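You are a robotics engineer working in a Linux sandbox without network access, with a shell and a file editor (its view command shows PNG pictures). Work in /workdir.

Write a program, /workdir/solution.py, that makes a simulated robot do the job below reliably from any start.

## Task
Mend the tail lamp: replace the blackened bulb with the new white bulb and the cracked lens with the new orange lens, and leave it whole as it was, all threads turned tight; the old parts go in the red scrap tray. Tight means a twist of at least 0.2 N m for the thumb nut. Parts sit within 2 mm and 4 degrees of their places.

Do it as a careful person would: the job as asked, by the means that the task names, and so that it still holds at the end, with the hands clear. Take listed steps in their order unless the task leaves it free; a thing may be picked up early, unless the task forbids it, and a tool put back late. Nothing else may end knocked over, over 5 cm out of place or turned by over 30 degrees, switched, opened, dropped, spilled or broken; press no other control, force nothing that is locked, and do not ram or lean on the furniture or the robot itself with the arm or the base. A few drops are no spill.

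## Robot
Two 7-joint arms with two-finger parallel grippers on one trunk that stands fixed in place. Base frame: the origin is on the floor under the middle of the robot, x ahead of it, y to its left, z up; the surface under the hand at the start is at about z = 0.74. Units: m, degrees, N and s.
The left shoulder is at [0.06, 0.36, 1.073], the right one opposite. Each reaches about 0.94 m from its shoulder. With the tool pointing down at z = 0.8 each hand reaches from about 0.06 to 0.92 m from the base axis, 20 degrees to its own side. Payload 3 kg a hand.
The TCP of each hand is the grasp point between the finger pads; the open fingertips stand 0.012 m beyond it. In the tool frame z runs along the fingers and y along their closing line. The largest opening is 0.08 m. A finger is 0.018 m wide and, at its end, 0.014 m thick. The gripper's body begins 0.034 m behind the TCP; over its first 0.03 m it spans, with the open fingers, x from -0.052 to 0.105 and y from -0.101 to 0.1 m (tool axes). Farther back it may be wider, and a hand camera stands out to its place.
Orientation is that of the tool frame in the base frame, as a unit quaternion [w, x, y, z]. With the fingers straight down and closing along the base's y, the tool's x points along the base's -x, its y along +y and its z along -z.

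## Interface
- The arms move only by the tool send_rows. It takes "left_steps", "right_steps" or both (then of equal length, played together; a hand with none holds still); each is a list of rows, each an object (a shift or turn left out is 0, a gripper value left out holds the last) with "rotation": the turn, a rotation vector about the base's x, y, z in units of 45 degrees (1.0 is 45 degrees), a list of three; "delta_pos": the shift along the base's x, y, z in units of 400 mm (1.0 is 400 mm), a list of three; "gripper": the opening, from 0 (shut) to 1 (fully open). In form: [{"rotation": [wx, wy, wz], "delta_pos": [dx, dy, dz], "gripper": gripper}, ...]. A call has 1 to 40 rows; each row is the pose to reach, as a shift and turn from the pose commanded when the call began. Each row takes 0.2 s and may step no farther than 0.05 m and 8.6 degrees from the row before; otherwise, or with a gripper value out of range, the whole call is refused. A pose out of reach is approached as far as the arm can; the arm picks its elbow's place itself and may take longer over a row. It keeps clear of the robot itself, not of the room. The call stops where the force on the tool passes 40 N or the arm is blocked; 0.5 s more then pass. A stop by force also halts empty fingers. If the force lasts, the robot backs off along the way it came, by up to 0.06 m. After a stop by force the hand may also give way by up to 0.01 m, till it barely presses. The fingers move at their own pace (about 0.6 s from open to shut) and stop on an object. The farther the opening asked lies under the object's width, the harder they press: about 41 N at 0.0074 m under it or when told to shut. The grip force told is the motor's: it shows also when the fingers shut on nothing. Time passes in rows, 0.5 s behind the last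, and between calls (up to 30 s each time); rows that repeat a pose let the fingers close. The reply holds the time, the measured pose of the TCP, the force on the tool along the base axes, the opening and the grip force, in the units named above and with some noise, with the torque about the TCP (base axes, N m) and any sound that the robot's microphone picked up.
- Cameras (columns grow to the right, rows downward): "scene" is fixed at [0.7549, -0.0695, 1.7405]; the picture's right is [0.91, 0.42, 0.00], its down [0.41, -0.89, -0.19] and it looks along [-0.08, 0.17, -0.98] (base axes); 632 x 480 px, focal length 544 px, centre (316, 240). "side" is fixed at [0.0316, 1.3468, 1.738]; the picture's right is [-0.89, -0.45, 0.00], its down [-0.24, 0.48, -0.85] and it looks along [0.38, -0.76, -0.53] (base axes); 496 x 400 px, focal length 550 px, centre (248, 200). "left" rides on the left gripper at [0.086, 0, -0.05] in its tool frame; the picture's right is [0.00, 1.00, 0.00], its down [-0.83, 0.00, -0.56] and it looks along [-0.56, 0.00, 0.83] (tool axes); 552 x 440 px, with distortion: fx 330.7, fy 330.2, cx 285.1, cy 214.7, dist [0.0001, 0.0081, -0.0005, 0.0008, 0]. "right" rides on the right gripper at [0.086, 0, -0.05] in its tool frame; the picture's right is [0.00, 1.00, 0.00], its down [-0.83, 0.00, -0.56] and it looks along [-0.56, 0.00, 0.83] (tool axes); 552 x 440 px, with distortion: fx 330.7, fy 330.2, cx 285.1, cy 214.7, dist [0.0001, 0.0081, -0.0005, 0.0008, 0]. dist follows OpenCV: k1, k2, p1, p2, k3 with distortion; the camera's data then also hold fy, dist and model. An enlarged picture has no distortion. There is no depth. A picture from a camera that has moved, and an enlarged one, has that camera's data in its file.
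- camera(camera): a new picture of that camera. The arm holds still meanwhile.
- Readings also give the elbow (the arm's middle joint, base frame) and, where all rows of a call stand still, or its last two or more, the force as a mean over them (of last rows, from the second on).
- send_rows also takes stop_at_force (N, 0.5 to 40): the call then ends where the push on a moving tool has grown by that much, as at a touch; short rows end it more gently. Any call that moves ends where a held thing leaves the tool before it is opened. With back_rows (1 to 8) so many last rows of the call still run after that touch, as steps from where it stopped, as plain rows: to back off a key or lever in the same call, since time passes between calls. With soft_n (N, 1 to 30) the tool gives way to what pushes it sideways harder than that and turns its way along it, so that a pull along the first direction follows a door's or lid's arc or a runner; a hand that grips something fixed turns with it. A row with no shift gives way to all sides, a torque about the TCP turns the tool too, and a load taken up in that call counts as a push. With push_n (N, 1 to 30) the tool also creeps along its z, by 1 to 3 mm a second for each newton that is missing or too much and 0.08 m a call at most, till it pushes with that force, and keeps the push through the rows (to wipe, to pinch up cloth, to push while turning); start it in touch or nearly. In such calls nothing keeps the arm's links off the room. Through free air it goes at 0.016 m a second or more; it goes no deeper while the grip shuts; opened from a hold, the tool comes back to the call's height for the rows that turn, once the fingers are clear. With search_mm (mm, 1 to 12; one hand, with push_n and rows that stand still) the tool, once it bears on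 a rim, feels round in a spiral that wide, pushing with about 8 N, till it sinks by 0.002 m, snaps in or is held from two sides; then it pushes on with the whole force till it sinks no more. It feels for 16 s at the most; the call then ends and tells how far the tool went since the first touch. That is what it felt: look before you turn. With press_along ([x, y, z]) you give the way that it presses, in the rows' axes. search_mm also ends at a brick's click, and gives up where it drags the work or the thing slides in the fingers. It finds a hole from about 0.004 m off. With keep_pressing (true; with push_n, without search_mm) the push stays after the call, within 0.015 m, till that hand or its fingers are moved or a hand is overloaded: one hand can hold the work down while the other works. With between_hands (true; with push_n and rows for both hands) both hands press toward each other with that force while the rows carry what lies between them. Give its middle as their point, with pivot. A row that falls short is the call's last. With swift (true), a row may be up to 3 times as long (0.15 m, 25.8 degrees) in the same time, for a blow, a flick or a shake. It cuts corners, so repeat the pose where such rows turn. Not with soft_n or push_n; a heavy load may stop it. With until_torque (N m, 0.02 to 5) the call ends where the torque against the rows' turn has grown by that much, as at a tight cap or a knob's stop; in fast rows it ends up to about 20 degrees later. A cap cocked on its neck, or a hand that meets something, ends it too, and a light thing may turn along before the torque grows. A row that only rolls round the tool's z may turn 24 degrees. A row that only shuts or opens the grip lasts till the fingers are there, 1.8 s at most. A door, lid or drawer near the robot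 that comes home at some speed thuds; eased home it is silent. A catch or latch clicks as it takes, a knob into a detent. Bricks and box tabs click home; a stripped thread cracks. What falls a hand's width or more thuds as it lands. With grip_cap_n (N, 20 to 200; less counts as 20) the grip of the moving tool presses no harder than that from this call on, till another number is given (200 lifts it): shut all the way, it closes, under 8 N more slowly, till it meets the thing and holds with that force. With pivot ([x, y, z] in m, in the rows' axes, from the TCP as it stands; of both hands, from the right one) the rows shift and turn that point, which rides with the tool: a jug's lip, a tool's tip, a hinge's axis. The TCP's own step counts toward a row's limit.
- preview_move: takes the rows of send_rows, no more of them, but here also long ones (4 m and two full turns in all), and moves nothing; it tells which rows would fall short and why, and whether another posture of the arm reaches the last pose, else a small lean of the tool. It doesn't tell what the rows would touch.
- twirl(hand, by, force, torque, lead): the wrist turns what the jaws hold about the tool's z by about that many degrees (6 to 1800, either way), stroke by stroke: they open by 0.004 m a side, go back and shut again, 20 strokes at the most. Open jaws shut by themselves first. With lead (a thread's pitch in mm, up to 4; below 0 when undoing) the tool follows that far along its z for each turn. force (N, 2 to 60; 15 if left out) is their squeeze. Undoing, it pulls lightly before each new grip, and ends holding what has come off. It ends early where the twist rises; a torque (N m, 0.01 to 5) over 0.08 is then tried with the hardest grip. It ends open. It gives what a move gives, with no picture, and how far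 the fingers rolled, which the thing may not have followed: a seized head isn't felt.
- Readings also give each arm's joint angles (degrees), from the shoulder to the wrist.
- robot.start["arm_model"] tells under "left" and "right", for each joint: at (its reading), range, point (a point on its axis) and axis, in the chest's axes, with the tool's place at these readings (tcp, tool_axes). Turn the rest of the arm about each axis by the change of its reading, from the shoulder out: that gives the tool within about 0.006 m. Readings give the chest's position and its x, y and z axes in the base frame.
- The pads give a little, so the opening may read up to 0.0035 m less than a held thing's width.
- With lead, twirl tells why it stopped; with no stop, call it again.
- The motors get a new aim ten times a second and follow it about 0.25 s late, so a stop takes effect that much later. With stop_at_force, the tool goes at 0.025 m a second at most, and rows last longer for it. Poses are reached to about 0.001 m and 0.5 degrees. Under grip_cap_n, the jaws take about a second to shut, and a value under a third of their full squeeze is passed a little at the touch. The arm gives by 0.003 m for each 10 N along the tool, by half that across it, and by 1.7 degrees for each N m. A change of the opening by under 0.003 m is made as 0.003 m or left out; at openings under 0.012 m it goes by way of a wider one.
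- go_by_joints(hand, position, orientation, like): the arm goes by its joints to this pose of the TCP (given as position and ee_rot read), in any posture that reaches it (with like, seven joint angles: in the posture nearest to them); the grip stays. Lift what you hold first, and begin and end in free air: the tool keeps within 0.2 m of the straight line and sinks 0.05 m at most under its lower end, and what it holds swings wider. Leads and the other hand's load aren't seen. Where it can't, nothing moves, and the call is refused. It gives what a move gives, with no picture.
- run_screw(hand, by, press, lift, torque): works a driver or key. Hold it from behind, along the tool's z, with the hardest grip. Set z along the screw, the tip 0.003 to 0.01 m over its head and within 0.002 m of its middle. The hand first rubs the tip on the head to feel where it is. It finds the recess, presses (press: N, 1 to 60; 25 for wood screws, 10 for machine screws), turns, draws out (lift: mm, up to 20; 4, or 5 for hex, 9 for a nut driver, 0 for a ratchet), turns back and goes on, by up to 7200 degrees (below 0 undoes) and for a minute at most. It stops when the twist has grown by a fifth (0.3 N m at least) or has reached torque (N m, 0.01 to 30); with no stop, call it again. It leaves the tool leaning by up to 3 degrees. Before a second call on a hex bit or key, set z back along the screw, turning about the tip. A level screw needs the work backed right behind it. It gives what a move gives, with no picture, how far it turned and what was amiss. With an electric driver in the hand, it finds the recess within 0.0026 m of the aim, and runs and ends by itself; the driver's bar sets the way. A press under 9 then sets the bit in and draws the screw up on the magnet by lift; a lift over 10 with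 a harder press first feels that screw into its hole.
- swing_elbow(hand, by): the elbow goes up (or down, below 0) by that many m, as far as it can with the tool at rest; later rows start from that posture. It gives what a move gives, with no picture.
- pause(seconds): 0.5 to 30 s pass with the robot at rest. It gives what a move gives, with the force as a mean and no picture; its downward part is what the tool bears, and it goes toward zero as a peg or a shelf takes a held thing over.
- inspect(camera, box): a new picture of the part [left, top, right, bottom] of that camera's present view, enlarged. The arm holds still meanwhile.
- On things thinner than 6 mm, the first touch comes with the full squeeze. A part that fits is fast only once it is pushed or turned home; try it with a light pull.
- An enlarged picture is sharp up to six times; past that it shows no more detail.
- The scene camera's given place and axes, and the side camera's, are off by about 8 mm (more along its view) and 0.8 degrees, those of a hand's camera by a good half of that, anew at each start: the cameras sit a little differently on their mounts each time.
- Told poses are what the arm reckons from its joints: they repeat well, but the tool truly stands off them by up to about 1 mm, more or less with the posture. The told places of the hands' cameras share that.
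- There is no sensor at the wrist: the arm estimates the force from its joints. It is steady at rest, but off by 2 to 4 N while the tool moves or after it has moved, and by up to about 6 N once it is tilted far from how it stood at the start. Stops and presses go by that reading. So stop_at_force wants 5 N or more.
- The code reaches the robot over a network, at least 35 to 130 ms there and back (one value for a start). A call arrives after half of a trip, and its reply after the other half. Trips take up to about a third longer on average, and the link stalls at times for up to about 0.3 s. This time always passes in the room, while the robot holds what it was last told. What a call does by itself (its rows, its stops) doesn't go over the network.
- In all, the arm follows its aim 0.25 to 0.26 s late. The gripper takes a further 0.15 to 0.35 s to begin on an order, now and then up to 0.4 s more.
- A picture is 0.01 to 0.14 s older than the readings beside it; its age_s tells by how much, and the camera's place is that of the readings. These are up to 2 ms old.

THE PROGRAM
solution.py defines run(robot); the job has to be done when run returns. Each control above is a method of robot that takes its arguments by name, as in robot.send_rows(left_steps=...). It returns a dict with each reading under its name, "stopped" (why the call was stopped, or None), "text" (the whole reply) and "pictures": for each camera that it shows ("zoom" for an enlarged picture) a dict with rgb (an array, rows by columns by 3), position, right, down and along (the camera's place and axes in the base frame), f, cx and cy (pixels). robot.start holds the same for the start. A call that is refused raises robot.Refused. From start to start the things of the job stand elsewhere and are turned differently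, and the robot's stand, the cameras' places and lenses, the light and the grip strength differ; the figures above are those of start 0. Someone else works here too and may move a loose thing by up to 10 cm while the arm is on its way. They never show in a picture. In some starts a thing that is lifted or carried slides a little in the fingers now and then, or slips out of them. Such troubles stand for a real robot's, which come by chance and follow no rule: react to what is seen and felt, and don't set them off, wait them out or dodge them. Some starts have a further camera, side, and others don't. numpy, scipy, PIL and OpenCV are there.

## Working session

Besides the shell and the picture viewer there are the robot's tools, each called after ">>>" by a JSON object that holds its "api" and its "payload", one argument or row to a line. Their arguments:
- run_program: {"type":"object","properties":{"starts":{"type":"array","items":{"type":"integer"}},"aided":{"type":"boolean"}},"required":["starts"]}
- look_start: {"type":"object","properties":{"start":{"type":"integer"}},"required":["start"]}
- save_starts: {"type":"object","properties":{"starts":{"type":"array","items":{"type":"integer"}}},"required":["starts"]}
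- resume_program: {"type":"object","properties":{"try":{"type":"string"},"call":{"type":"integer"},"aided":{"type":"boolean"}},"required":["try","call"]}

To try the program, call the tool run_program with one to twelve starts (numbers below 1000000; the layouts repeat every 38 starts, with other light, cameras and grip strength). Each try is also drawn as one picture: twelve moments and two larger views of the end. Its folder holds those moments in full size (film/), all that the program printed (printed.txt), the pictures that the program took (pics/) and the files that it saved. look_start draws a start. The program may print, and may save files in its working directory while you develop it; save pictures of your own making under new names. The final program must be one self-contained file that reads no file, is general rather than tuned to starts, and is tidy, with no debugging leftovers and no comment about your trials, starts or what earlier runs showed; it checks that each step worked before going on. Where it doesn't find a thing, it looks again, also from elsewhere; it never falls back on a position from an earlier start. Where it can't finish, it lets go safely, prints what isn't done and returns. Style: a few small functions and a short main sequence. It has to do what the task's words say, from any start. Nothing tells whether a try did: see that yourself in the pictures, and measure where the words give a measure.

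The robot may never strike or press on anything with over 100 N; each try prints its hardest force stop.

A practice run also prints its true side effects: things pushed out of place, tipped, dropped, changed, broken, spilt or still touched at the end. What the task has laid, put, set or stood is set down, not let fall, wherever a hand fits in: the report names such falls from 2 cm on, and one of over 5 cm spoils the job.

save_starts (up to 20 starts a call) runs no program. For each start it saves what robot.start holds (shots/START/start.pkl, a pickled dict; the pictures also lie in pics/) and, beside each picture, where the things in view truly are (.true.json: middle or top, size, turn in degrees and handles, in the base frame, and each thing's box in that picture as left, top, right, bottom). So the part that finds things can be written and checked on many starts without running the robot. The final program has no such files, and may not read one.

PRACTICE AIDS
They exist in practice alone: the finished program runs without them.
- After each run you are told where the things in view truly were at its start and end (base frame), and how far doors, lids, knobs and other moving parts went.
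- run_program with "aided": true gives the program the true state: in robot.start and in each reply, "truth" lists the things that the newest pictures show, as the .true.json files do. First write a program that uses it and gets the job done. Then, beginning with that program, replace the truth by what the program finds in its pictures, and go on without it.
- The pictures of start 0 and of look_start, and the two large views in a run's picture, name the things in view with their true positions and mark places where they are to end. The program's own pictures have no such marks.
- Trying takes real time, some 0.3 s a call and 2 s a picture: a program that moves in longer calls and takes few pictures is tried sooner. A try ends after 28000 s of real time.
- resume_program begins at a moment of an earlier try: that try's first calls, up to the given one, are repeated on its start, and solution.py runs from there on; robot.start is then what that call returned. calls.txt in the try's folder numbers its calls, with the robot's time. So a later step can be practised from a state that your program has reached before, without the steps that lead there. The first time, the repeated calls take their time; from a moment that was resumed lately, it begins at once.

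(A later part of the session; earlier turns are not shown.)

>>> {"api": "run_program", "payload": {
  "starts": [1148,1530,1547,1548,1549,1550,1551,1555,1556,1520,1521,1523],
  "aided": true
}}

```text
start 1148: the program ran to its end; ended at 1068 s after 509 calls; force stops 0; side effects: none; picture: runs/044_start1148/film.png
truly, at the start (base frame, m): tail lamp body middle [0.655, 0.04, 0.766], turned -16.0 degrees; orange lens middle [0.618, 0.246, 0.76], turned 64.0 degrees; red lens middle [0.655, 0.04, 0.782], turned -16.0 degrees; white lens middle [0.715, 0.023, 0.782], turned -16.0 degrees; chrome bezel middle [0.655, 0.04, 0.773], turned -16.0 degrees; white bulb middle [0.544, 0.348, 0.751], turned 145.0 degrees; thumb nut middle [0.554, 0.07, 0.786], turned -16.0 degrees; thumb nut middle [0.757, 0.01, 0.786], turned -16.0 degrees; cracked lens middle [0.596, 0.057, 0.782], turned -16.0 degrees; red scrap tray inside top [0.72, -0.205, 0.744], turned -90.0 degrees; red scrap tray middle [0.72, -0.205, 0.755], turned -90.0 degrees; drilled block middle [0.74, 0.385, 0.749], turned -90.0 degrees; tail lamp leaflet middle [0.914, -0.042, 0.873], turned -92.0 degrees
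truly, at the end (base frame, m): tail lamp body middle [0.655, 0.04, 0.766], turned -18.0 degrees; orange lens middle [0.596, 0.058, 0.782], turned 119.0 degrees; red lens middle [0.656, 0.04, 0.782], turned -18.0 degrees; white lens middle [0.715, 0.021, 0.782], turned -18.0 degrees; chrome bezel middle [0.656, 0.039, 0.773], turned -18.0 degrees; thumb nut middle [0.554, 0.072, 0.786], turned -147.0 degrees; thumb nut middle [0.756, 0.008, 0.786], turned -88.0 degrees; blackened bulb middle [0.712, -0.16, 0.766], turned -90.0 degrees; cracked lens middle [0.718, -0.22, 0.764], turned 179.0 degrees; red scrap tray inside top [0.72, -0.205, 0.744], turned -90.0 degrees; drilled block middle [0.74, 0.385, 0.749], turned -90.0 degrees
The tail lamp is mended.

start 1530: the program ran to its end; ended at 1054 s after 481 calls; force stops 0; side effects: none; picture: runs/044_start1530/film.png
truly, at the start (base frame, m): tail lamp body middle [0.773, 0.021, 0.766], turned -55.0 degrees; orange lens middle [0.599, 0.257, 0.76], turned 151.0 degrees; red lens middle [0.773, 0.021, 0.782], turned -55.0 degrees; white lens middle [0.809, -0.03, 0.782], turned -55.0 degrees; chrome bezel middle [0.773, 0.021, 0.773], turned -55.0 degrees; white bulb middle [0.672, 0.247, 0.751], turned 52.0 degrees; thumb nut middle [0.713, 0.109, 0.786], turned -55.0 degrees; thumb nut middle [0.834, -0.066, 0.786], turned -55.0 degrees; cracked lens middle [0.738, 0.072, 0.782], turned -55.0 degrees; red scrap tray inside top [0.77, -0.255, 0.744], turned -90.0 degrees; red scrap tray middle [0.77, -0.255, 0.755], turned -90.0 degrees; drilled block middle [0.79, 0.335, 0.749], turned -90.0 degrees
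truly, at the end (base frame, m): tail lamp body middle [0.772, 0.023, 0.766], turned -55.0 degrees; orange lens middle [0.736, 0.073, 0.782], turned 168.0 degrees; red lens middle [0.771, 0.022, 0.782], turned -49.0 degrees; white lens middle [0.807, -0.029, 0.782], turned -63.0 degrees; chrome bezel middle [0.771, 0.022, 0.773], turned -55.0 degrees; white bulb middle [0.736, 0.074, 0.768], turned -34.0 degrees; thumb nut middle [0.711, 0.11, 0.786], turned -151.0 degrees; thumb nut middle [0.832, -0.065, 0.786], turned -33.0 degrees; blackened bulb middle [0.776, -0.301, 0.766], turned -90.0 degrees; cracked lens middle [0.768, -0.24, 0.764], turned 1.0 degrees; red scrap tray inside top [0.77, -0.255, 0.744], turned -90.0 degrees
The tail lamp is mended.

start 1547: the program ran to its end; ended at 1024 s after 478 calls; force stops 0; side effects: none; picture: runs/044_start1547/film.png
truly, at the start (base frame, m): tail lamp body middle [0.74, 0.033, 0.766], turned -111.0 degrees; orange lens middle [0.874, 0.206, 0.76], turned 154.0 degrees; red lens middle [0.74, 0.033, 0.782], turned -111.0 degrees; white lens middle [0.718, -0.025, 0.782], turned -111.0 degrees; chrome bezel middle [0.74, 0.033, 0.773], turned -111.0 degrees; white bulb middle [0.7, 0.268, 0.751], turned 24.0 degrees; thumb nut middle [0.777, 0.133, 0.786], turned -111.0 degrees; thumb nut middle [0.703, -0.066, 0.786], turned -111.0 degrees; cracked lens middle [0.762, 0.091, 0.782], turned -111.0 degrees; red scrap tray inside top [0.82, -0.205, 0.744], turned -90.0 degrees; red scrap tray middle [0.82, -0.205, 0.755], turned -90.0 degrees
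truly, at the end (base frame, m): tail lamp body middle [0.737, 0.031, 0.766], turned -111.0 degrees; orange lens middle [0.758, 0.089, 0.782], turned 149.0 degrees; red lens middle [0.736, 0.031, 0.782], turned -110.0 degrees; white lens middle [0.715, -0.027, 0.782], turned -110.0 degrees; chrome bezel middle [0.736, 0.031, 0.773], turned -111.0 degrees; white bulb middle [0.758, 0.089, 0.768], turned -154.0 degrees; thumb nut middle [0.774, 0.13, 0.786], turned 19.0 degrees; thumb nut middle [0.7, -0.068, 0.786], turned 167.0 degrees; blackened bulb middle [0.803, -0.249, 0.766], turned -91.0 degrees; cracked lens middle [0.836, -0.167, 0.764], turned -169.0 degrees; red scrap tray inside top [0.82, -0.205, 0.744], turned -90.0 degrees
The tail lamp is mended.

start 1548: the program ran to its end; ended at 1049 s after 474 calls; force stops 0; side effects: none; picture: runs/044_start1548/film.png
truly, at the start (base frame, m): tail lamp body middle [0.571, -0.009, 0.766], turned -80.0 degrees; orange lens middle [0.459, 0.349, 0.76], turned 19.0 degrees; red lens middle [0.571, -0.009, 0.782], turned -80.0 degrees; white lens middle [0.582, -0.07, 0.782], turned -80.0 degrees; chrome bezel middle [0.571, -0.009, 0.773], turned -80.0 degrees; white bulb middle [0.538, 0.274, 0.751], turned 2.0 degrees; thumb nut middle [0.553, 0.095, 0.786], turned -80.0 degrees; thumb nut middle [0.589, -0.114, 0.786], turned -80.0 degrees; cracked lens middle [0.56, 0.052, 0.782], turned -80.0 degrees; red scrap tray inside top [0.62, -0.255, 0.744], turned -90.0 degrees; drilled block middle [0.64, 0.335, 0.749], turned -90.0 degrees; red scrap tray middle [0.62, -0.255, 0.755], turned -90.0 degrees; tail lamp leaflet middle [0.943, 0.103, 0.873], turned -89.0 degrees
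truly, at the end (base frame, m): tail lamp body middle [0.575, -0.006, 0.766], turned -81.0 degrees; orange lens middle [0.565, 0.055, 0.782], turned 20.0 degrees; red lens middle [0.574, -0.007, 0.782], turned -82.0 degrees; white lens middle [0.584, -0.068, 0.782], turned -82.0 degrees; chrome bezel middle [0.574, -0.006, 0.773], turned -81.0 degrees; white bulb middle [0.565, 0.055, 0.768], turned -33.0 degrees; thumb nut middle [0.558, 0.098, 0.786], turned 152.0 degrees; thumb nut middle [0.591, -0.111, 0.786], turned -137.0 degrees; blackened bulb middle [0.636, -0.3, 0.766], turned -91.0 degrees; cracked lens middle [0.62, -0.239, 0.764], turned -1.0 degrees; red scrap tray inside top [0.62, -0.255, 0.744], turned -90.0 degrees; drilled block middle [0.64, 0.335, 0.749], turned -90.0 degrees; red scrap tray middle [0.62, -0.255, 0.755], turned -90.0 degrees
Trying to scrap the cracked lens: the cracked lens slipped out of the fingers
The tail lamp is mended.

start 1549: the program ran to its end; ended at 1091 s after 519 calls; force stops 0; side effects: none; picture: runs/044_start1549/film.png
truly, at the start (base frame, m): tail lamp body middle [0.616, 0.218, 0.766], turned -104.0 degrees; orange lens middle [0.81, 0.238, 0.76], turned 105.0 degrees; red lens middle [0.616, 0.218, 0.782], turned -104.0 degrees; white lens middle [0.601, 0.158, 0.782], turned -104.0 degrees; chrome bezel middle [0.616, 0.218, 0.773], turned -104.0 degrees; white bulb middle [0.739, 0.326, 0.751], turned 158.0 degrees; thumb nut middle [0.641, 0.321, 0.786], turned -104.0 degrees; thumb nut middle [0.591, 0.115, 0.786], turned -104.0 degrees; cracked lens middle [0.63, 0.278, 0.782], turned -104.0 degrees; red scrap tray inside top [0.72, -0.105, 0.744], turned -90.0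 degrees; red scrap tray middle [0.72, -0.105, 0.755], turned -90.0 degrees
truly, at the end (base frame, m): tail lamp body middle [0.615, 0.216, 0.766], turned -104.0 degrees; orange lens middle [0.629, 0.276, 0.782], turned 99.0 degrees; red lens middle [0.615, 0.216, 0.782], turned -103.0 degrees; white lens middle [0.6, 0.155, 0.782], turned -104.0 degrees; chrome bezel middle [0.614, 0.216, 0.773], turned -104.0 degrees; white bulb middle [0.629, 0.276, 0.768], turned -125.0 degrees; thumb nut middle [0.64, 0.319, 0.786], turned -175.0 degrees; thumb nut middle [0.59, 0.113, 0.786], turned -170.0 degrees; blackened bulb middle [0.704, -0.068, 0.766], turned -89.0 degrees; cracked lens middle [0.72, -0.118, 0.764], turned 0.0 degrees; red scrap tray inside top [0.72, -0.105, 0.744], turned -90.0 degrees
Trying to put the bezel back: the bezel doesn't go down over the studs
The tail lamp is mended.

start 1550: the program ran to its end; ended at 1156 s after 534 calls; force stops 0; side effects: none; picture: runs/044_start1550/film.png
truly, at the start (base frame, m): tail lamp body middle [0.775, 0.119, 0.766], turned -55.0 degrees; orange lens middle [0.616, 0.217, 0.76], turned 158.0 degrees; red lens middle [0.775, 0.12, 0.782], turned -55.0 degrees; white lens middle [0.811, 0.068, 0.782], turned -55.0 degrees; chrome bezel middle [0.775, 0.12, 0.773], turned -55.0 degrees; white bulb middle [0.697, 0.323, 0.751], turned 52.0 degrees; thumb nut middle [0.715, 0.207, 0.786], turned -55.0 degrees; thumb nut middle [0.836, 0.032, 0.786], turned -55.0 degrees; cracked lens middle [0.74, 0.171, 0.782], turned -55.0 degrees; red scrap tray inside top [0.77, -0.155, 0.744], turned -90.0 degrees; red scrap tray middle [0.77, -0.155, 0.755], turned -90.0 degrees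; drilled block middle [0.79, 0.435, 0.749], turned -90.0 degrees
truly, at the end (base frame, m): tail lamp body middle [0.774, 0.119, 0.766], turned -55.0 degrees; orange lens middle [0.738, 0.17, 0.782], turned 158.0 degrees; red lens middle [0.774, 0.119, 0.782], turned -56.0 degrees; white lens middle [0.809, 0.068, 0.782], turned -56.0 degrees; chrome bezel middle [0.774, 0.119, 0.773], turned -56.0 degrees; white bulb middle [0.739, 0.17, 0.768], turned -139.0 degrees; thumb nut middle [0.714, 0.206, 0.786], turned -179.0 degrees; thumb nut middle [0.834, 0.032, 0.786], turned -100.0 degrees; blackened bulb middle [0.753, -0.11, 0.766], turned -92.0 degrees; cracked lens middle [0.771, -0.17, 0.764], turned 1.0 degrees; red scrap tray inside top [0.77, -0.155, 0.744], turned -90.0 degrees
Trying to undo a thumb nut: the thumb nut slipped out of the fingers
Trying to fit the new bulb: a move was refused: row 1 steps farther than a row can; nothing moved
The tail lamp is mended.

start 1551: the program ran to its end; ended at 1046 s after 494 calls; force stops 0; side effects: none; picture: runs/044_start1551/film.png
truly, at the start (base frame, m): tail lamp body middle [0.764, 0.102, 0.766], turned -111.0 degrees; orange lens middle [0.605, 0.353, 0.76], turned 45.0 degrees; red lens middle [0.764, 0.102, 0.782], turned -111.0 degrees; white lens middle [0.742, 0.044, 0.782], turned -111.0 degrees; chrome bezel middle [0.764, 0.102, 0.773], turned -111.0 degrees; white bulb middle [0.919, 0.183, 0.751], turned -9.0 degrees; thumb nut middle [0.802, 0.201, 0.786], turned -111.0 degrees; thumb nut middle [0.726, 0.003, 0.786], turned -111.0 degrees; cracked lens middle [0.786, 0.16, 0.782], turned -111.0 degrees; red scrap tray inside top [0.77, -0.155, 0.744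], turned -90.0 degrees; drilled block middle [0.79, 0.435, 0.749], turned -90.0 degrees; red scrap tray middle [0.77, -0.155, 0.755], turned -90.0 degrees
truly, at the end (base frame, m): tail lamp body middle [0.761, 0.099, 0.766], turned -111.0 degrees; orange lens middle [0.784, 0.157, 0.782], turned 41.0 degrees; red lens middle [0.762, 0.1, 0.782], turned -111.0 degrees; white lens middle [0.739, 0.042, 0.782], turned -111.0 degrees; chrome bezel middle [0.761, 0.099, 0.773], turned -111.0 degrees; white bulb middle [0.784, 0.157, 0.768], turned -152.0 degrees; thumb nut middle [0.799, 0.198, 0.786], turned 104.0 degrees; thumb nut middle [0.723, 0.0, 0.786], turned -114.0 degrees; blackened bulb middle [0.755, -0.111, 0.766], turned -89.0 degrees; cracked lens middle [0.77, -0.172, 0.764], turned 0.0 degrees; red scrap tray inside top [0.77, -0.155, 0.744], turned -90.0 degrees
The tail lamp is mended.

start 1555: the program ran to its end; ended at 985 s after 455 calls; force stops 0; side effects: none; picture: runs/044_start1555/film.png
truly, at the start (base frame, m): tail lamp body middle [0.572, 0.026, 0.766], turned -100.0 degrees; orange lens middle [0.706, 0.149, 0.76], turned 154.0 degrees; red lens middle [0.572, 0.026, 0.782], turned -100.0 degrees; white lens middle [0.562, -0.035, 0.782], turned -100.0 degrees; chrome bezel middle [0.572, 0.026, 0.773], turned -100.0 degrees; white bulb middle [0.546, 0.255, 0.751], turned 110.0 degrees; thumb nut middle [0.591, 0.13, 0.786], turned -100.0 degrees; thumb nut middle [0.554, -0.078, 0.786], turned -100.0 degrees; cracked lens middle [0.583, 0.087, 0.782], turned -100.0 degrees; red scrap tray inside top [0.67, -0.255, 0.744], turned -90.0 degrees; drilled block middle [0.69, 0.335, 0.749], turned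 -90.0 degrees; red scrap tray middle [0.67, -0.255, 0.755], turned -90.0 degrees
truly, at the end (base frame, m): tail lamp body middle [0.57, 0.026, 0.766], turned -100.0 degrees; orange lens middle [0.58, 0.087, 0.782], turned 174.0 degrees; red lens middle [0.57, 0.027, 0.782], turned -100.0 degrees; white lens middle [0.559, -0.034, 0.782], turned -100.0 degrees; chrome bezel middle [0.57, 0.027, 0.773], turned -100.0 degrees; white bulb middle [0.581, 0.087, 0.768], turned -150.0 degrees; thumb nut middle [0.588, 0.131, 0.786], turned 140.0 degrees; thumb nut middle [0.552, -0.078, 0.786], turned -180.0 degrees; blackened bulb middle [0.678, -0.301, 0.766], turned -92.0 degrees; cracked lens middle [0.669, -0.24, 0.764], turned -2.0 degrees; red scrap tray inside top [0.67, -0.255, 0.744], turned -90.0 degrees; drilled block middle [0.69, 0.335, 0.749], turned -90.0 degrees; red scrap tray middle [0.67, -0.255, 0.755], turned -90.0 degrees
The tail lamp is mended.

start 1556: the program ran to its end; ended at 1002 s after 474 calls; force stops 0; side effects: none; picture: runs/044_start1556/film.png
truly, at the start (base frame, m): tail lamp body middle [0.547, 0.298, 0.766], turned -94.0 degrees; orange lens middle [0.667, 0.06, 0.76], turned -29.0 degrees; red lens middle [0.547, 0.298, 0.782], turned -94.0 degrees; white lens middle [0.543, 0.236, 0.782], turned -94.0 degrees; chrome bezel middle [0.547, 0.298, 0.773], turned -94.0 degrees; white bulb middle [0.636, 0.215, 0.751], turned 141.0 degrees; thumb nut middle [0.555, 0.404, 0.786], turned -94.0 degrees; thumb nut middle [0.539, 0.192, 0.786], turned -94.0 degrees; cracked lens middle [0.552, 0.36, 0.782], turned -94.0 degrees; red scrap tray inside top [0.629, -0.122, 0.744], turned -75.0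 degrees; red scrap tray middle [0.629, -0.122, 0.755], turned -75.0 degrees; drilled block middle [0.74, 0.335, 0.749], turned -90.0 degrees; tail lamp leaflet middle [1.022, 0.05, 0.873], turned -100.0 degrees
truly, at the end (base frame, m): tail lamp body middle [0.548, 0.297, 0.766], turned -94.0 degrees; orange lens middle [0.552, 0.358, 0.782], turned 39.0 degrees; red lens middle [0.548, 0.296, 0.782], turned -94.0 degrees; white lens middle [0.543, 0.235, 0.782], turned -94.0 degrees; chrome bezel middle [0.547, 0.297, 0.773], turned -94.0 degrees; white bulb middle [0.552, 0.358, 0.768], turned -151.0 degrees; thumb nut middle [0.555, 0.402, 0.786], turned 127.0 degrees; thumb nut middle [0.54, 0.191, 0.786], turned -44.0 degrees; blackened bulb middle [0.643, -0.079, 0.766], turned -74.0 degrees; cracked lens middle [0.638, -0.137, 0.764], turned -161.0 degrees; red scrap tray inside top [0.63, -0.122, 0.744], turned -75.0 degrees
Trying to bring the lamp within reach: the lamp didn't slide all the way
The tail lamp is mended.

start 1520: the program ran to its end; ended at 1029 s after 487 calls; force stops 0; side effects: none; picture: runs/044_start1520/film.png
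truly, at the start (base frame, m): tail lamp body middle [0.711, 0.13, 0.766], turned -76.0 degrees; orange lens middle [0.578, 0.418, 0.76], turned 21.0 degrees; red lens middle [0.711, 0.13, 0.782], turned -76.0 degrees; white lens middle [0.726, 0.07, 0.782], turned -76.0 degrees; chrome bezel middle [0.711, 0.13, 0.773], turned -76.0 degrees; white bulb middle [0.54, 0.19, 0.751], turned -178.0 degrees; thumb nut middle [0.685, 0.233, 0.786], turned -76.0 degrees; thumb nut middle [0.737, 0.027, 0.786], turned -76.0 degrees; cracked lens middle [0.696, 0.19, 0.782], turned -76.0 degrees; red scrap tray inside top [0.72, -0.155, 0.744], turned -90.0 degrees; red scrap tray middle [0.72, -0.155, 0.755], turned -90.0 degrees; drilled block middle [0.74, 0.435, 0.749], turned -90.0 degrees
truly, at the end (base frame, m): tail lamp body middle [0.709, 0.127, 0.766], turned -76.0 degrees; orange lens middle [0.694, 0.187, 0.782], turned 3.0 degrees; red lens middle [0.709, 0.127, 0.782], turned -75.0 degrees; white lens middle [0.724, 0.066, 0.782], turned -75.0 degrees; chrome bezel middle [0.709, 0.126, 0.773], turned -77.0 degrees; white bulb middle [0.695, 0.187, 0.768], turned -130.0 degrees; thumb nut middle [0.684, 0.23, 0.786], turned -180.0 degrees; thumb nut middle [0.735, 0.024, 0.786], turned -8.0 degrees; blackened bulb middle [0.727, -0.112, 0.766], turned -91.0 degrees; cracked lens middle [0.692, -0.185, 0.764], turned 2.0 degrees; red scrap tray inside top [0.72, -0.155, 0.744], turned -90.0 degrees; drilled block middle [0.74, 0.435, 0.749], turned -90.0 degrees
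The tail lamp is mended.

start 1521: the program ran to its end; ended at 1149 s after 554 calls; force stops 1, the hardest at 40 N; side effects: none; picture: runs/044_start1521/film.png
truly, at the start (base frame, m): tail lamp body middle [0.643, 0.118, 0.766], turned -106.0 degrees; orange lens middle [0.529, 0.319, 0.76], turned 11.0 degrees; red lens middle [0.643, 0.118, 0.782], turned -106.0 degrees; white lens middle [0.626, 0.058, 0.782], turned -106.0 degrees; chrome bezel middle [0.643, 0.118, 0.773], turned -106.0 degrees; white bulb middle [0.632, 0.356, 0.751], turned -73.0 degrees; thumb nut middle [0.672, 0.22, 0.786], turned -106.0 degrees; thumb nut middle [0.614, 0.016, 0.786], turned -106.0 degrees; cracked lens middle [0.66, 0.177, 0.782], turned -106.0 degrees; red scrap tray inside top [0.67, -0.155, 0.744], turned -90.0 degrees; red scrap tray middle [0.67, -0.155, 0.755], turned -90.0 degrees; drilled block middle [0.69, 0.435, 0.749], turned -90.0 degrees; tail lamp leaflet middle [0.894, 0.24, 0.873], turned -81.0 degrees
truly, at the end (base frame, m): tail lamp body middle [0.643, 0.117, 0.766], turned -105.0 degrees; orange lens middle [0.659, 0.176, 0.782], turned 2.0 degrees; red lens middle [0.643, 0.117, 0.782], turned -106.0 degrees; white lens middle [0.626, 0.057, 0.782], turned -107.0 degrees; chrome bezel middle [0.642, 0.117, 0.773], turned -105.0 degrees; white bulb middle [0.659, 0.176, 0.768], turned 121.0 degrees; thumb nut middle [0.671, 0.219, 0.786], turned 44.0 degrees; thumb nut middle [0.615, 0.014, 0.786], turned 162.0 degrees; blackened bulb middle [0.678, -0.11, 0.766], turned -111.0 degrees; cracked lens middle [0.669, -0.171, 0.764], turned 0.0 degrees; red scrap tray inside top [0.67, -0.155, 0.744], turned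 -90.0 degrees; drilled block middle [0.69, 0.435, 0.749], turned -90.0 degrees
Trying to fit the new lens: the left hand was stopped: stopped in row 2 (left hand): the force on the tool passed its limit at 40 N (the readings are from after the stop); the commanded pose is now the measured one
Trying to put the bezel back: the bezel doesn't go down over the studs
The tail lamp is mended.

start 1523: the program ran to its end; ended at 1053 s after 501 calls; force stops 0; side effects: none; picture: runs/044_start1523/film.png
truly, at the start (base frame, m): tail lamp body middle [0.631, 0.15, 0.766], turned -152.0 degrees; orange lens middle [0.744, 0.328, 0.76], turned 5.0 degrees; red lens middle [0.631, 0.15, 0.782], turned -152.0 degrees; white lens middle [0.576, 0.122, 0.782], turned -152.0 degrees; chrome bezel middle [0.631, 0.15, 0.773], turned -152.0 degrees; white bulb middle [0.534, 0.477, 0.751], turned -25.0 degrees; thumb nut middle [0.725, 0.199, 0.786], turned -152.0 degrees; thumb nut middle [0.537, 0.101, 0.786], turned -152.0 degrees; cracked lens middle [0.686, 0.179, 0.782], turned -152.0 degrees; red scrap tray inside top [0.62, -0.105, 0.744], turned -90.0 degrees; red scrap tray middle [0.62, -0.105, 0.755], turned -90.0 degrees; drilled block middle [0.64, 0.485, 0.749], turned -90.0 degrees
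truly, at the end (base frame, m): tail lamp body middle [0.63, 0.149, 0.766], turned -152.0 degrees; orange lens middle [0.685, 0.179, 0.782], turned -143.0 degrees; red lens middle [0.63, 0.149, 0.782], turned -152.0 degrees; white lens middle [0.576, 0.12, 0.782], turned -152.0 degrees; chrome bezel middle [0.63, 0.15, 0.773], turned -152.0 degrees; white bulb middle [0.685, 0.179, 0.768], turned -68.0 degrees; thumb nut middle [0.723, 0.2, 0.786], turned 69.0 degrees; thumb nut middle [0.537, 0.099, 0.786], turned -150.0 degrees; blackened bulb middle [0.627, -0.061, 0.766], turned -91.0 degrees; cracked lens middle [0.621, -0.121, 0.764], turned 0.0 degrees; red scrap tray inside top [0.62, -0.105, 0.744], turned -90.0 degrees; drilled block middle [0.64, 0.485, 0.749], turned -90.0 degrees
The tail lamp is mended.
```

```bash
cd /workdir; ls; cat mk.sh; wc -l dev/*.py; ls runs | tail -30
```

```text
clean_v1.py
dev
dev_034
dev_040
mk.sh
pics
res.sh
runs
shots
solution.py
start0
tmp
#!/bin/sh
cd /workdir; cat dev/p1.py dev/p2.py dev/p3.py dev/p4.py dev/p5.py $* > solution.py && python3 -c "import ast;ast.parse(open('solution.py').read())" && wc -l solution.py
   113 dev/dbg.py
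    17 dev/e1.py
    17 dev/e10.py
    16 dev/e11.py
    17 dev/e12.py
    34 dev/e13.py
    27 dev/e14.py
    17 dev/e2.py
    20 dev/e3.py
    39 dev/e4.py
    15 dev/e5.py
    14 dev/e6.py
    20 dev/e7.py
    17 dev/e8.py
    24 dev/e9.py
    52 dev/lib0.py
    69 dev/lib1.py
    69 dev/lib2.py
   173 dev/p1.py
   146 dev/p2.py
   376 dev/p3.py
   501 dev/p4.py
   302 dev/p5.py
    20 dev/x1.py
    17 dev/x2.py
    21 dev/x3.py
  2153 total
042_start323
042_start360
042_start397
042_start434
042_start471
042_start508
043_start1142
043_start1145
043_start1146
043_start1148
043_start1149
043_start1150
043_start1151
043_start1152
043_start1153
043_start175
043_start212
043_start360
044_start1148
044_start1520
044_start1521
044_start1523
044_start1530
044_start1547
044_start1548
044_start1549
044_start1550
044_start1551
044_start1555
044_start1556
```

```bash
cd /workdir; cat dev/p1.py dev/p2.py
```

```text
"""Mends the tail lamp: new bulb and new lens in, the old ones into the scrap tray."""
from contextlib import suppress
from dataclasses import dataclass, field

import cv2
import numpy as np
from scipy import ndimage
from scipy.spatial.transform import Rotation

UP = np.array([0.0, 0.0, 1.0])
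TABLE = 0.74
TABLE_RGB = np.array([96.0, 114.0, 130.0])
RING = 32


class Trouble(Exception):
    """A step didn't go as it should."""


# ---------------------------------------------------------------- geometry

def unit(degrees):
    return np.array([np.cos(np.radians(degrees)), np.sin(np.radians(degrees)), 0.0])


def heading(vector):
    return np.degrees(np.arctan2(vector[1], vector[0]))


def wrap(degrees):
    return (degrees + 180) % 360 - 180


def at(point, z):
    return np.array([point[0], point[1], z])


def apart(a, b):
    return np.hypot(a[0] - b[0], a[1] - b[1])


def turn(yaw, tilt=(0, 0, 0)):
    """A turn about the vertical, then a tilt (a level rotation vector), both in degrees."""
    return Rotation.from_rotvec(tilt, degrees=True) * Rotation.from_euler("z", yaw, degrees=True)


def attitude(yaw, lean=0.0):
    """The tool pointing down and leaning toward the heading yaw; its camera is on the opposite side."""
    return Rotation.from_euler("yz", [180 - lean, yaw], degrees=True)


def placed(points, pose):
    """Points of a thing at its pose: x, y, z of its foot, yaw, tilt about x and about y."""
    return turn(pose[3], [*pose[4:], 0]).apply(points) + pose[:3]


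def pose_at(point, yaw=0.0):
    return np.array([*point[:3], yaw, 0.0, 0.0])


def in_place(pose, goal, distance=0.012, angle=6):
    return apart(pose, goal) < distance and abs(wrap(pose[3] - goal[3])) < angle


def ring(radius, z, x=0.0, count=RING):
    angles = np.linspace(0, 2 * np.pi, count, endpoint=False)
    return np.c_[x + radius * np.cos(angles), radius * np.sin(angles), np.full(count, z)]


def disc(radius, z, x=0.0):
    return np.vstack([ring(radius, z, x, 12), ring(radius * 0.6, z, x, 8)])


def lathe(profile, x=0.0):
    return np.vstack([ring(radius, z, x) for radius, z in profile])


def slab(length, width, corner, *heights):
    arc = ring(corner, 0.0, count=24)[:7] + [length / 2 - corner, width / 2 - corner, 0]
    rim = np.vstack([arc * [x, y, 1] for x in (1, -1) for y in (1, -1)])
    return np.vstack([rim + z * UP for z in heights])


def grid(xs, ys, zs):
    return np.stack(np.meshgrid(xs, ys, zs, indexing="ij"), -1).reshape(-1, 3)


def frame(length, width, z):
    xs, ys = np.linspace(-length / 2, length / 2, 9), np.linspace(-width / 2, width / 2, 5)
    return np.vstack([grid(xs, ys[[0, -1]], [z]), grid(xs[[0, -1]], ys[1:-1], [z])])


def subdivided(corners, step):
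    """A way through these poses (x, y, z, yaw, lean) in steps that the arm accepts."""
    legs = [corners[:1]]
    for start, end in zip(corners, corners[1:]):
        count = max(np.linalg.norm((end - start)[:3]) / step, np.linalg.norm((end - start)[3:]) / 7.5)
        legs.append(np.linspace(start, end, int(np.ceil(count)) + 1)[1:])
    return np.vstack(legs)


# ---------------------------------------------------------------- seeing

def finger_solids(opening):
    """Both fingers as convex pieces in the tool frame."""
    sections = [(0.0125, -0.001, 0.0150), (-0.011, -0.001, 0.0165), (-0.012, 0.004, 0.0185), (-0.045, 0.012, 0.034)]
    cuts = [grid([-0.0105, 0.0105], [opening / 2 + inner, opening / 2 + outer], [z]) for z, inner, outer in sections]
    return [np.vstack(cuts[k:k + 2]) * [1, side, 1] for side in (1, -1) for k in (0, 2)]


def colour_masks(rgb):
    hue, saturation, value = cv2.split(cv2.cvtColor(rgb / 255, cv2.COLOR_RGB2HSV))
    hue = wrap(hue)
    blueness = (rgb[..., 2] - rgb[..., 0]) / (rgb[..., 2] + rgb[..., 0] + 8)
    table = (blueness > 0.07) & (blueness < 0.27) & (abs(hue + 152) < 25) & (value > 0.16)
    warm = (hue > 17) & (hue < 65) & (saturation > 0.33)
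    orange = warm & (hue < 34) & (saturation > 0.68)
    red = (abs(hue) < 15) & (saturation > 0.35)
    return {"table": table, "thing": ~table, "warm": warm, "cool": ~warm, "red": red, "not red": ~red,
            "orange": orange, "tan": warm & ~orange, "brass": warm & (hue > 37),
            "pale": (saturation < 0.17) & (value > 0.36) & ~table, "dark": (value < 0.3) & (saturation < 0.35) & ~table}


class View:
    """One picture of a hand's camera, undistorted and balanced on the table's colour."""

    def __init__(self, hand, picture, see_load=False):
        self.hand, self.tool, self.tcp = hand, hand.rot, hand.pos
        self.axes = np.array([picture["right"], picture["down"], picture["along"]], float)
        self.place = np.array(picture["position"], float)
        self.focal = np.array([picture["f"], picture.get("fy", picture["f"])])
        self.centre = np.array([picture["cx"], picture["cy"]])
        matrix = np.vstack([np.c_[np.diag(self.focal), self.centre], UP])
        maps = cv2.initUndistortRectifyMap(matrix, np.array(picture.get("dist", [0.0] * 5)), None, matrix,
                                           picture["rgb"].shape[1::-1], cv2.CV_32FC1)
        rgb = cv2.remap(np.float32(picture["rgb"]), *maps, cv2.INTER_LINEAR, borderMode=cv2.BORDER_REPLICATE)
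        if hand.gain is None:
            hand.gain = table_gain(rgb)
        rgb = cv2.GaussianBlur(np.float32(rgb * hand.gain), (0, 0), 0.8)
        self.shades = rgb @ np.float32([[0.2, 1, 0], [0.2, -1, 1], [0.2, 0, -1]])
        clear = np.ones(rgb.shape[:2], np.uint8)
        for solid in finger_solids(hand.opening) + ([] if see_load else hand.load_solids()):
            corners = self.pixels(self.tool.apply(solid) + self.tcp)
            cv2.fillConvexPoly(clear, cv2.convexHull(np.int32(corners)), 0)
        margin = 5 if hand.mount.any() else 35
        self.clear = np.pad(cv2.erode(clear, np.ones((margin, margin), np.uint8))[4:-4, 4:-4], 4) > 0
        self.colours = {name: mask & self.clear for name, mask in colour_masks(rgb).items()}

    def pixels(self, points, mount=None):
        mount = self.hand.mount if mount is None else mount
        axes = Rotation.from_rotvec(mount[3:], degrees=True).as_matrix()
        local = ((points - self.place) @ self.axes.T - mount[:3]) @ axes
        return local[..., :2] / np.maximum(local[..., 2:], 0.005) * self.focal + self.centre

    def index(self, pixels):
        last = np.array(self.clear.shape[::-1]) - 1
        columns, rows = np.moveaxis(np.clip(np.rint(pixels), 0, last).astype(int), -1, 0)
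        return rows, columns


def table_gain(rgb):
    middle = rgb[100:300, 100:450].reshape(-1, 3)
    blueness = (middle[:, 2] + 4) / (middle[:, 0] + 4)
    return TABLE_RGB / np.median(middle[blueness >= np.percentile(blueness, 50)], 0)


def share(views, colour, points):
    """How much of each set of points (last two axes) shows this colour; hidden points count little."""
    hits = seen = 0
    for view in views:
        index = view.index(view.pixels(points))
        hits, seen = hits + view.colours[colour][index].sum(-1), seen + view.clear[index].sum(-1)
    return hits / np.maximum(seen, 0.6 * points.shape[-2])


@dataclass(eq=False)
class Shape:
    """How a thing looks: colour marks to find it by, and convex solids with their layers to fit it by.

    Least and sure are the shares of the marks and of the outline that have to match. Rest is the height of its
    origin over the table; tilt is how far it has tipped over, with its lower end toward its yaw."""
    round_marks: list
    solids: list
    turning_marks: list = ()
    period: int = 0
    least: float = 0.45
    sure: float = 0.55
    rest: float = 0.0
    tilt: float = 0.0

    @property
    def points(self):
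        return np.vstack([np.zeros(3), *(points for points, _ in self.solids)])


def sifted(views, marks, spots, scores, least, yaw=0.0):
    for colour, points in marks:
        scores = scores * share(views, colour, spots[:, None] + turn(yaw).apply(points))
        spots, scores = spots[scores > least], scores[scores > least]
    return spots, scores


def find(views, shape, near=None, radius=0.13, floor=TABLE, taken=None):
    """The pose at which the shape's marks best match the pictures, away from a place that is taken; or None."""
    low, high = ([0.3, -0.5], [1.05, 0.75]) if near is None else (near[:2] - radius, near[:2] + radius)
    spots = grid(*(np.arange(a, b, 0.003) for a, b in zip(low, high)), [floor + shape.rest])
    if taken is not None:
        spots = spots[apart(spots.T, taken) > 0.018]
    colour, points = shape.round_marks[0]
    spots = spots[share(views, colour, spots[:, None] + points[::7]) > 0]
    candidates = sifted(views, shape.round_marks, spots, 1.0, shape.least)
    best, pose = shape.least, None
    for yaw in range(0, shape.period + 1, 4):
        spots, scores = sifted(views, shape.turning_marks, *candidates, 0.95 * best, yaw)
        if len(spots) and scores.max() > best:
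            best, top = scores.max(), spots[scores.argmax()]
            pose = pose_at(spots[(scores > 0.95 * best) & (np.linalg.norm(spots - top, axis=1) < 0.03)].mean(0), yaw)
    return pose


def outline(view, solids, pose, mount):
    """Points on the visible outlines of the solids, and the outlines' normals in the picture.

    A single ring is a face, which shows only from the side where it runs anticlockwise."""
    hulls = []
    for points, layer in solids:
        pixels = np.float32(view.pixels(placed(points, pose), mount))
        if len(points) != RING or cv2.contourArea(pixels, True) < 0:
            order = cv2.convexHull(pixels, returnPoints=False)[:, 0]
            hulls.append((points[order], pixels[order], layer))
    found, normals = [], []
    for points, pixels, layer in hulls:
        sides = np.roll(pixels, -1, 0) - pixels
        lengths = np.linalg.norm(sides, axis=1) + 1e-9
        ends = np.r_[0, np.cumsum(lengths)]
        stations = np.interp(np.arange(0, ends[-1] - 0.01, max(4, ends[-1] / 400)), ends, np.arange(len(ends)))
        k, part = stations.astype(int), stations[:, None] % 1
        samples = points[k] + part * (np.roll(points, -1, 0) - points)[k]
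        spots = view.pixels(placed(samples, pose), mount)
        keep = view.clear[view.index(spots)]
        for other_points, other, other_layer in hulls:
            if other_points is not points and other_layer >= layer:
                keep &= ~covered(other, spots)
        found.append(samples[keep])
        normals.append((sides[:, ::-1] * [1, -1] / lengths[:, None])[k][keep])
    return np.vstack(found), np.vstack(normals)


def covered(hull, spots, margin=2.0):
    sides = np.roll(hull, -1, 0) - hull
    outward = sides[:, ::-1] * [1, -1] / (np.linalg.norm(sides, axis=1, keepdims=True) + 1e-9)
    return (spots @ outward.T - (hull * outward).sum(1) < margin).all(1)


def edges(view, spots, normals, reach):
    """The clearest colour edge within reach pixels along each normal, and how clear it is."""
    steps = np.arange(-reach - 1, reach + 1.1, 0.5)
    lines = np.float32(spots[:, None] + normals[:, None] * steps[:, None])
    shades = cv2.remap(view.shades, lines[..., 0], lines[..., 1], cv2.INTER_LINEAR, borderMode=cv2.BORDER_REPLICATE)
    slope = np.linalg.norm(shades[:, 2:] - shades[:, :-2], axis=2) * view.clear[view.index(lines[:, 1:-1])]
    before, middle, after, steps = slope[:, :-2], slope[:, 1:-1], slope[:, 2:], steps[2:-2]
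    peaks = middle * (middle >= before) * (middle > after) * (before * after > 0)
    pick = np.arange(len(spots)), (peaks * np.exp(-(steps / reach) ** 2)).argmax(1)
    offset = steps[pick[1]] + 0.25 * (after - before)[pick] / np.maximum((2 * middle - before - after)[pick], 1e-3)
    return spots + normals * np.clip(offset, -reach, reach)[:, None], np.clip((peaks[pick] - 1.5) / 5, 0, 1)


def fit(views, solids, pose, slack, mount_slack=(0,) * 6, reaches=(12, 8, 5, 3, 2, 2)):
    """Moves the pose, and the camera's mount if allowed, till the outlines lie on edges.

    Returns the pose, the mount and the share of the outline that found an edge."""
    start = np.r_[pose, views[0].hand.mount]
    slack = np.r_[slack, mount_slack]
    basis = np.diag(slack)[slack > 0]
    moved, matched = np.zeros(len(basis)), 0.0
    for reach in reaches:
        now, pairs = start + moved @ basis, []
        for view in views:
            points, normals = outline(view, solids, now[:6], now[6:])
            if len(points):
                pairs.append((view, points, normals,
                              *edges(view, view.pixels(placed(points, now[:6]), now[6:]), normals, reach)))
        if sum(len(pair[1]) for pair in pairs) < 12:
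            break
        clarity = np.concatenate([pair[4] for pair in pairs])

        def misses(change):
            state = start + change @ basis
            return np.concatenate([((view.pixels(placed(points, state[:6]), state[6:]) - found) * normals).sum(1)
                                   for view, points, normals, found, _ in pairs])

        miss = misses(moved)
        slopes = np.array([misses(moved + 0.01 * step) - miss for step in np.eye(len(basis))]).T / 0.01
        step = np.zeros(len(basis))
        for _ in range(6):
            weights = 0.2 * clarity / (1 + ((miss + slopes @ step) / (0.35 * reach)) ** 2)
            step = -np.linalg.solve(slopes.T * weights @ slopes + np.eye(len(basis)), slopes.T * weights @ miss + moved)
        moved = moved + step
        matched = np.mean((abs(miss + slopes @ step) < 1.2) & (clarity > 0.3))
    result = start + moved @ basis
    return result[:6], result[6:], matched


def best_fit(views, shape, pose):
    """Fits from the pose, and from round it while that doesn't match well; returns the best pose and its match."""
    slack = [0.004, 0.004, 0, 6 * bool(shape.period), 0, 0]
    starts = [pose] + [pose + pose_at(0.004 * unit(angle)) for angle in range(0, 360, 90)]
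    if shape.period and not shape.turning_marks:
        tries = [fit(views, shape.solids, pose_at(pose, yaw), [0.006, 0.006, 0, 20, 0, 0], reaches=(24, 16, 8, 5, 3, 2))
                 for yaw in range(0, 360, 30)]
        starts = [max(tries, key=lambda result: result[2])[0]]
    best = pose, 0.0
    for reaches in ((12, 8, 5, 3, 2, 2), (6, 4, 3, 2, 2)):
        for start in starts:
            if best[1] < 0.8:
                fine, _, matched = fit(views, shape.solids, start, slack, reaches=reaches)
                best = (fine, matched) if matched > best[1] + 0.03 else best
        starts = [best[0] + pose_at(0.003 * unit(angle)) for angle in range(0, 360, 45)]
    return best
```

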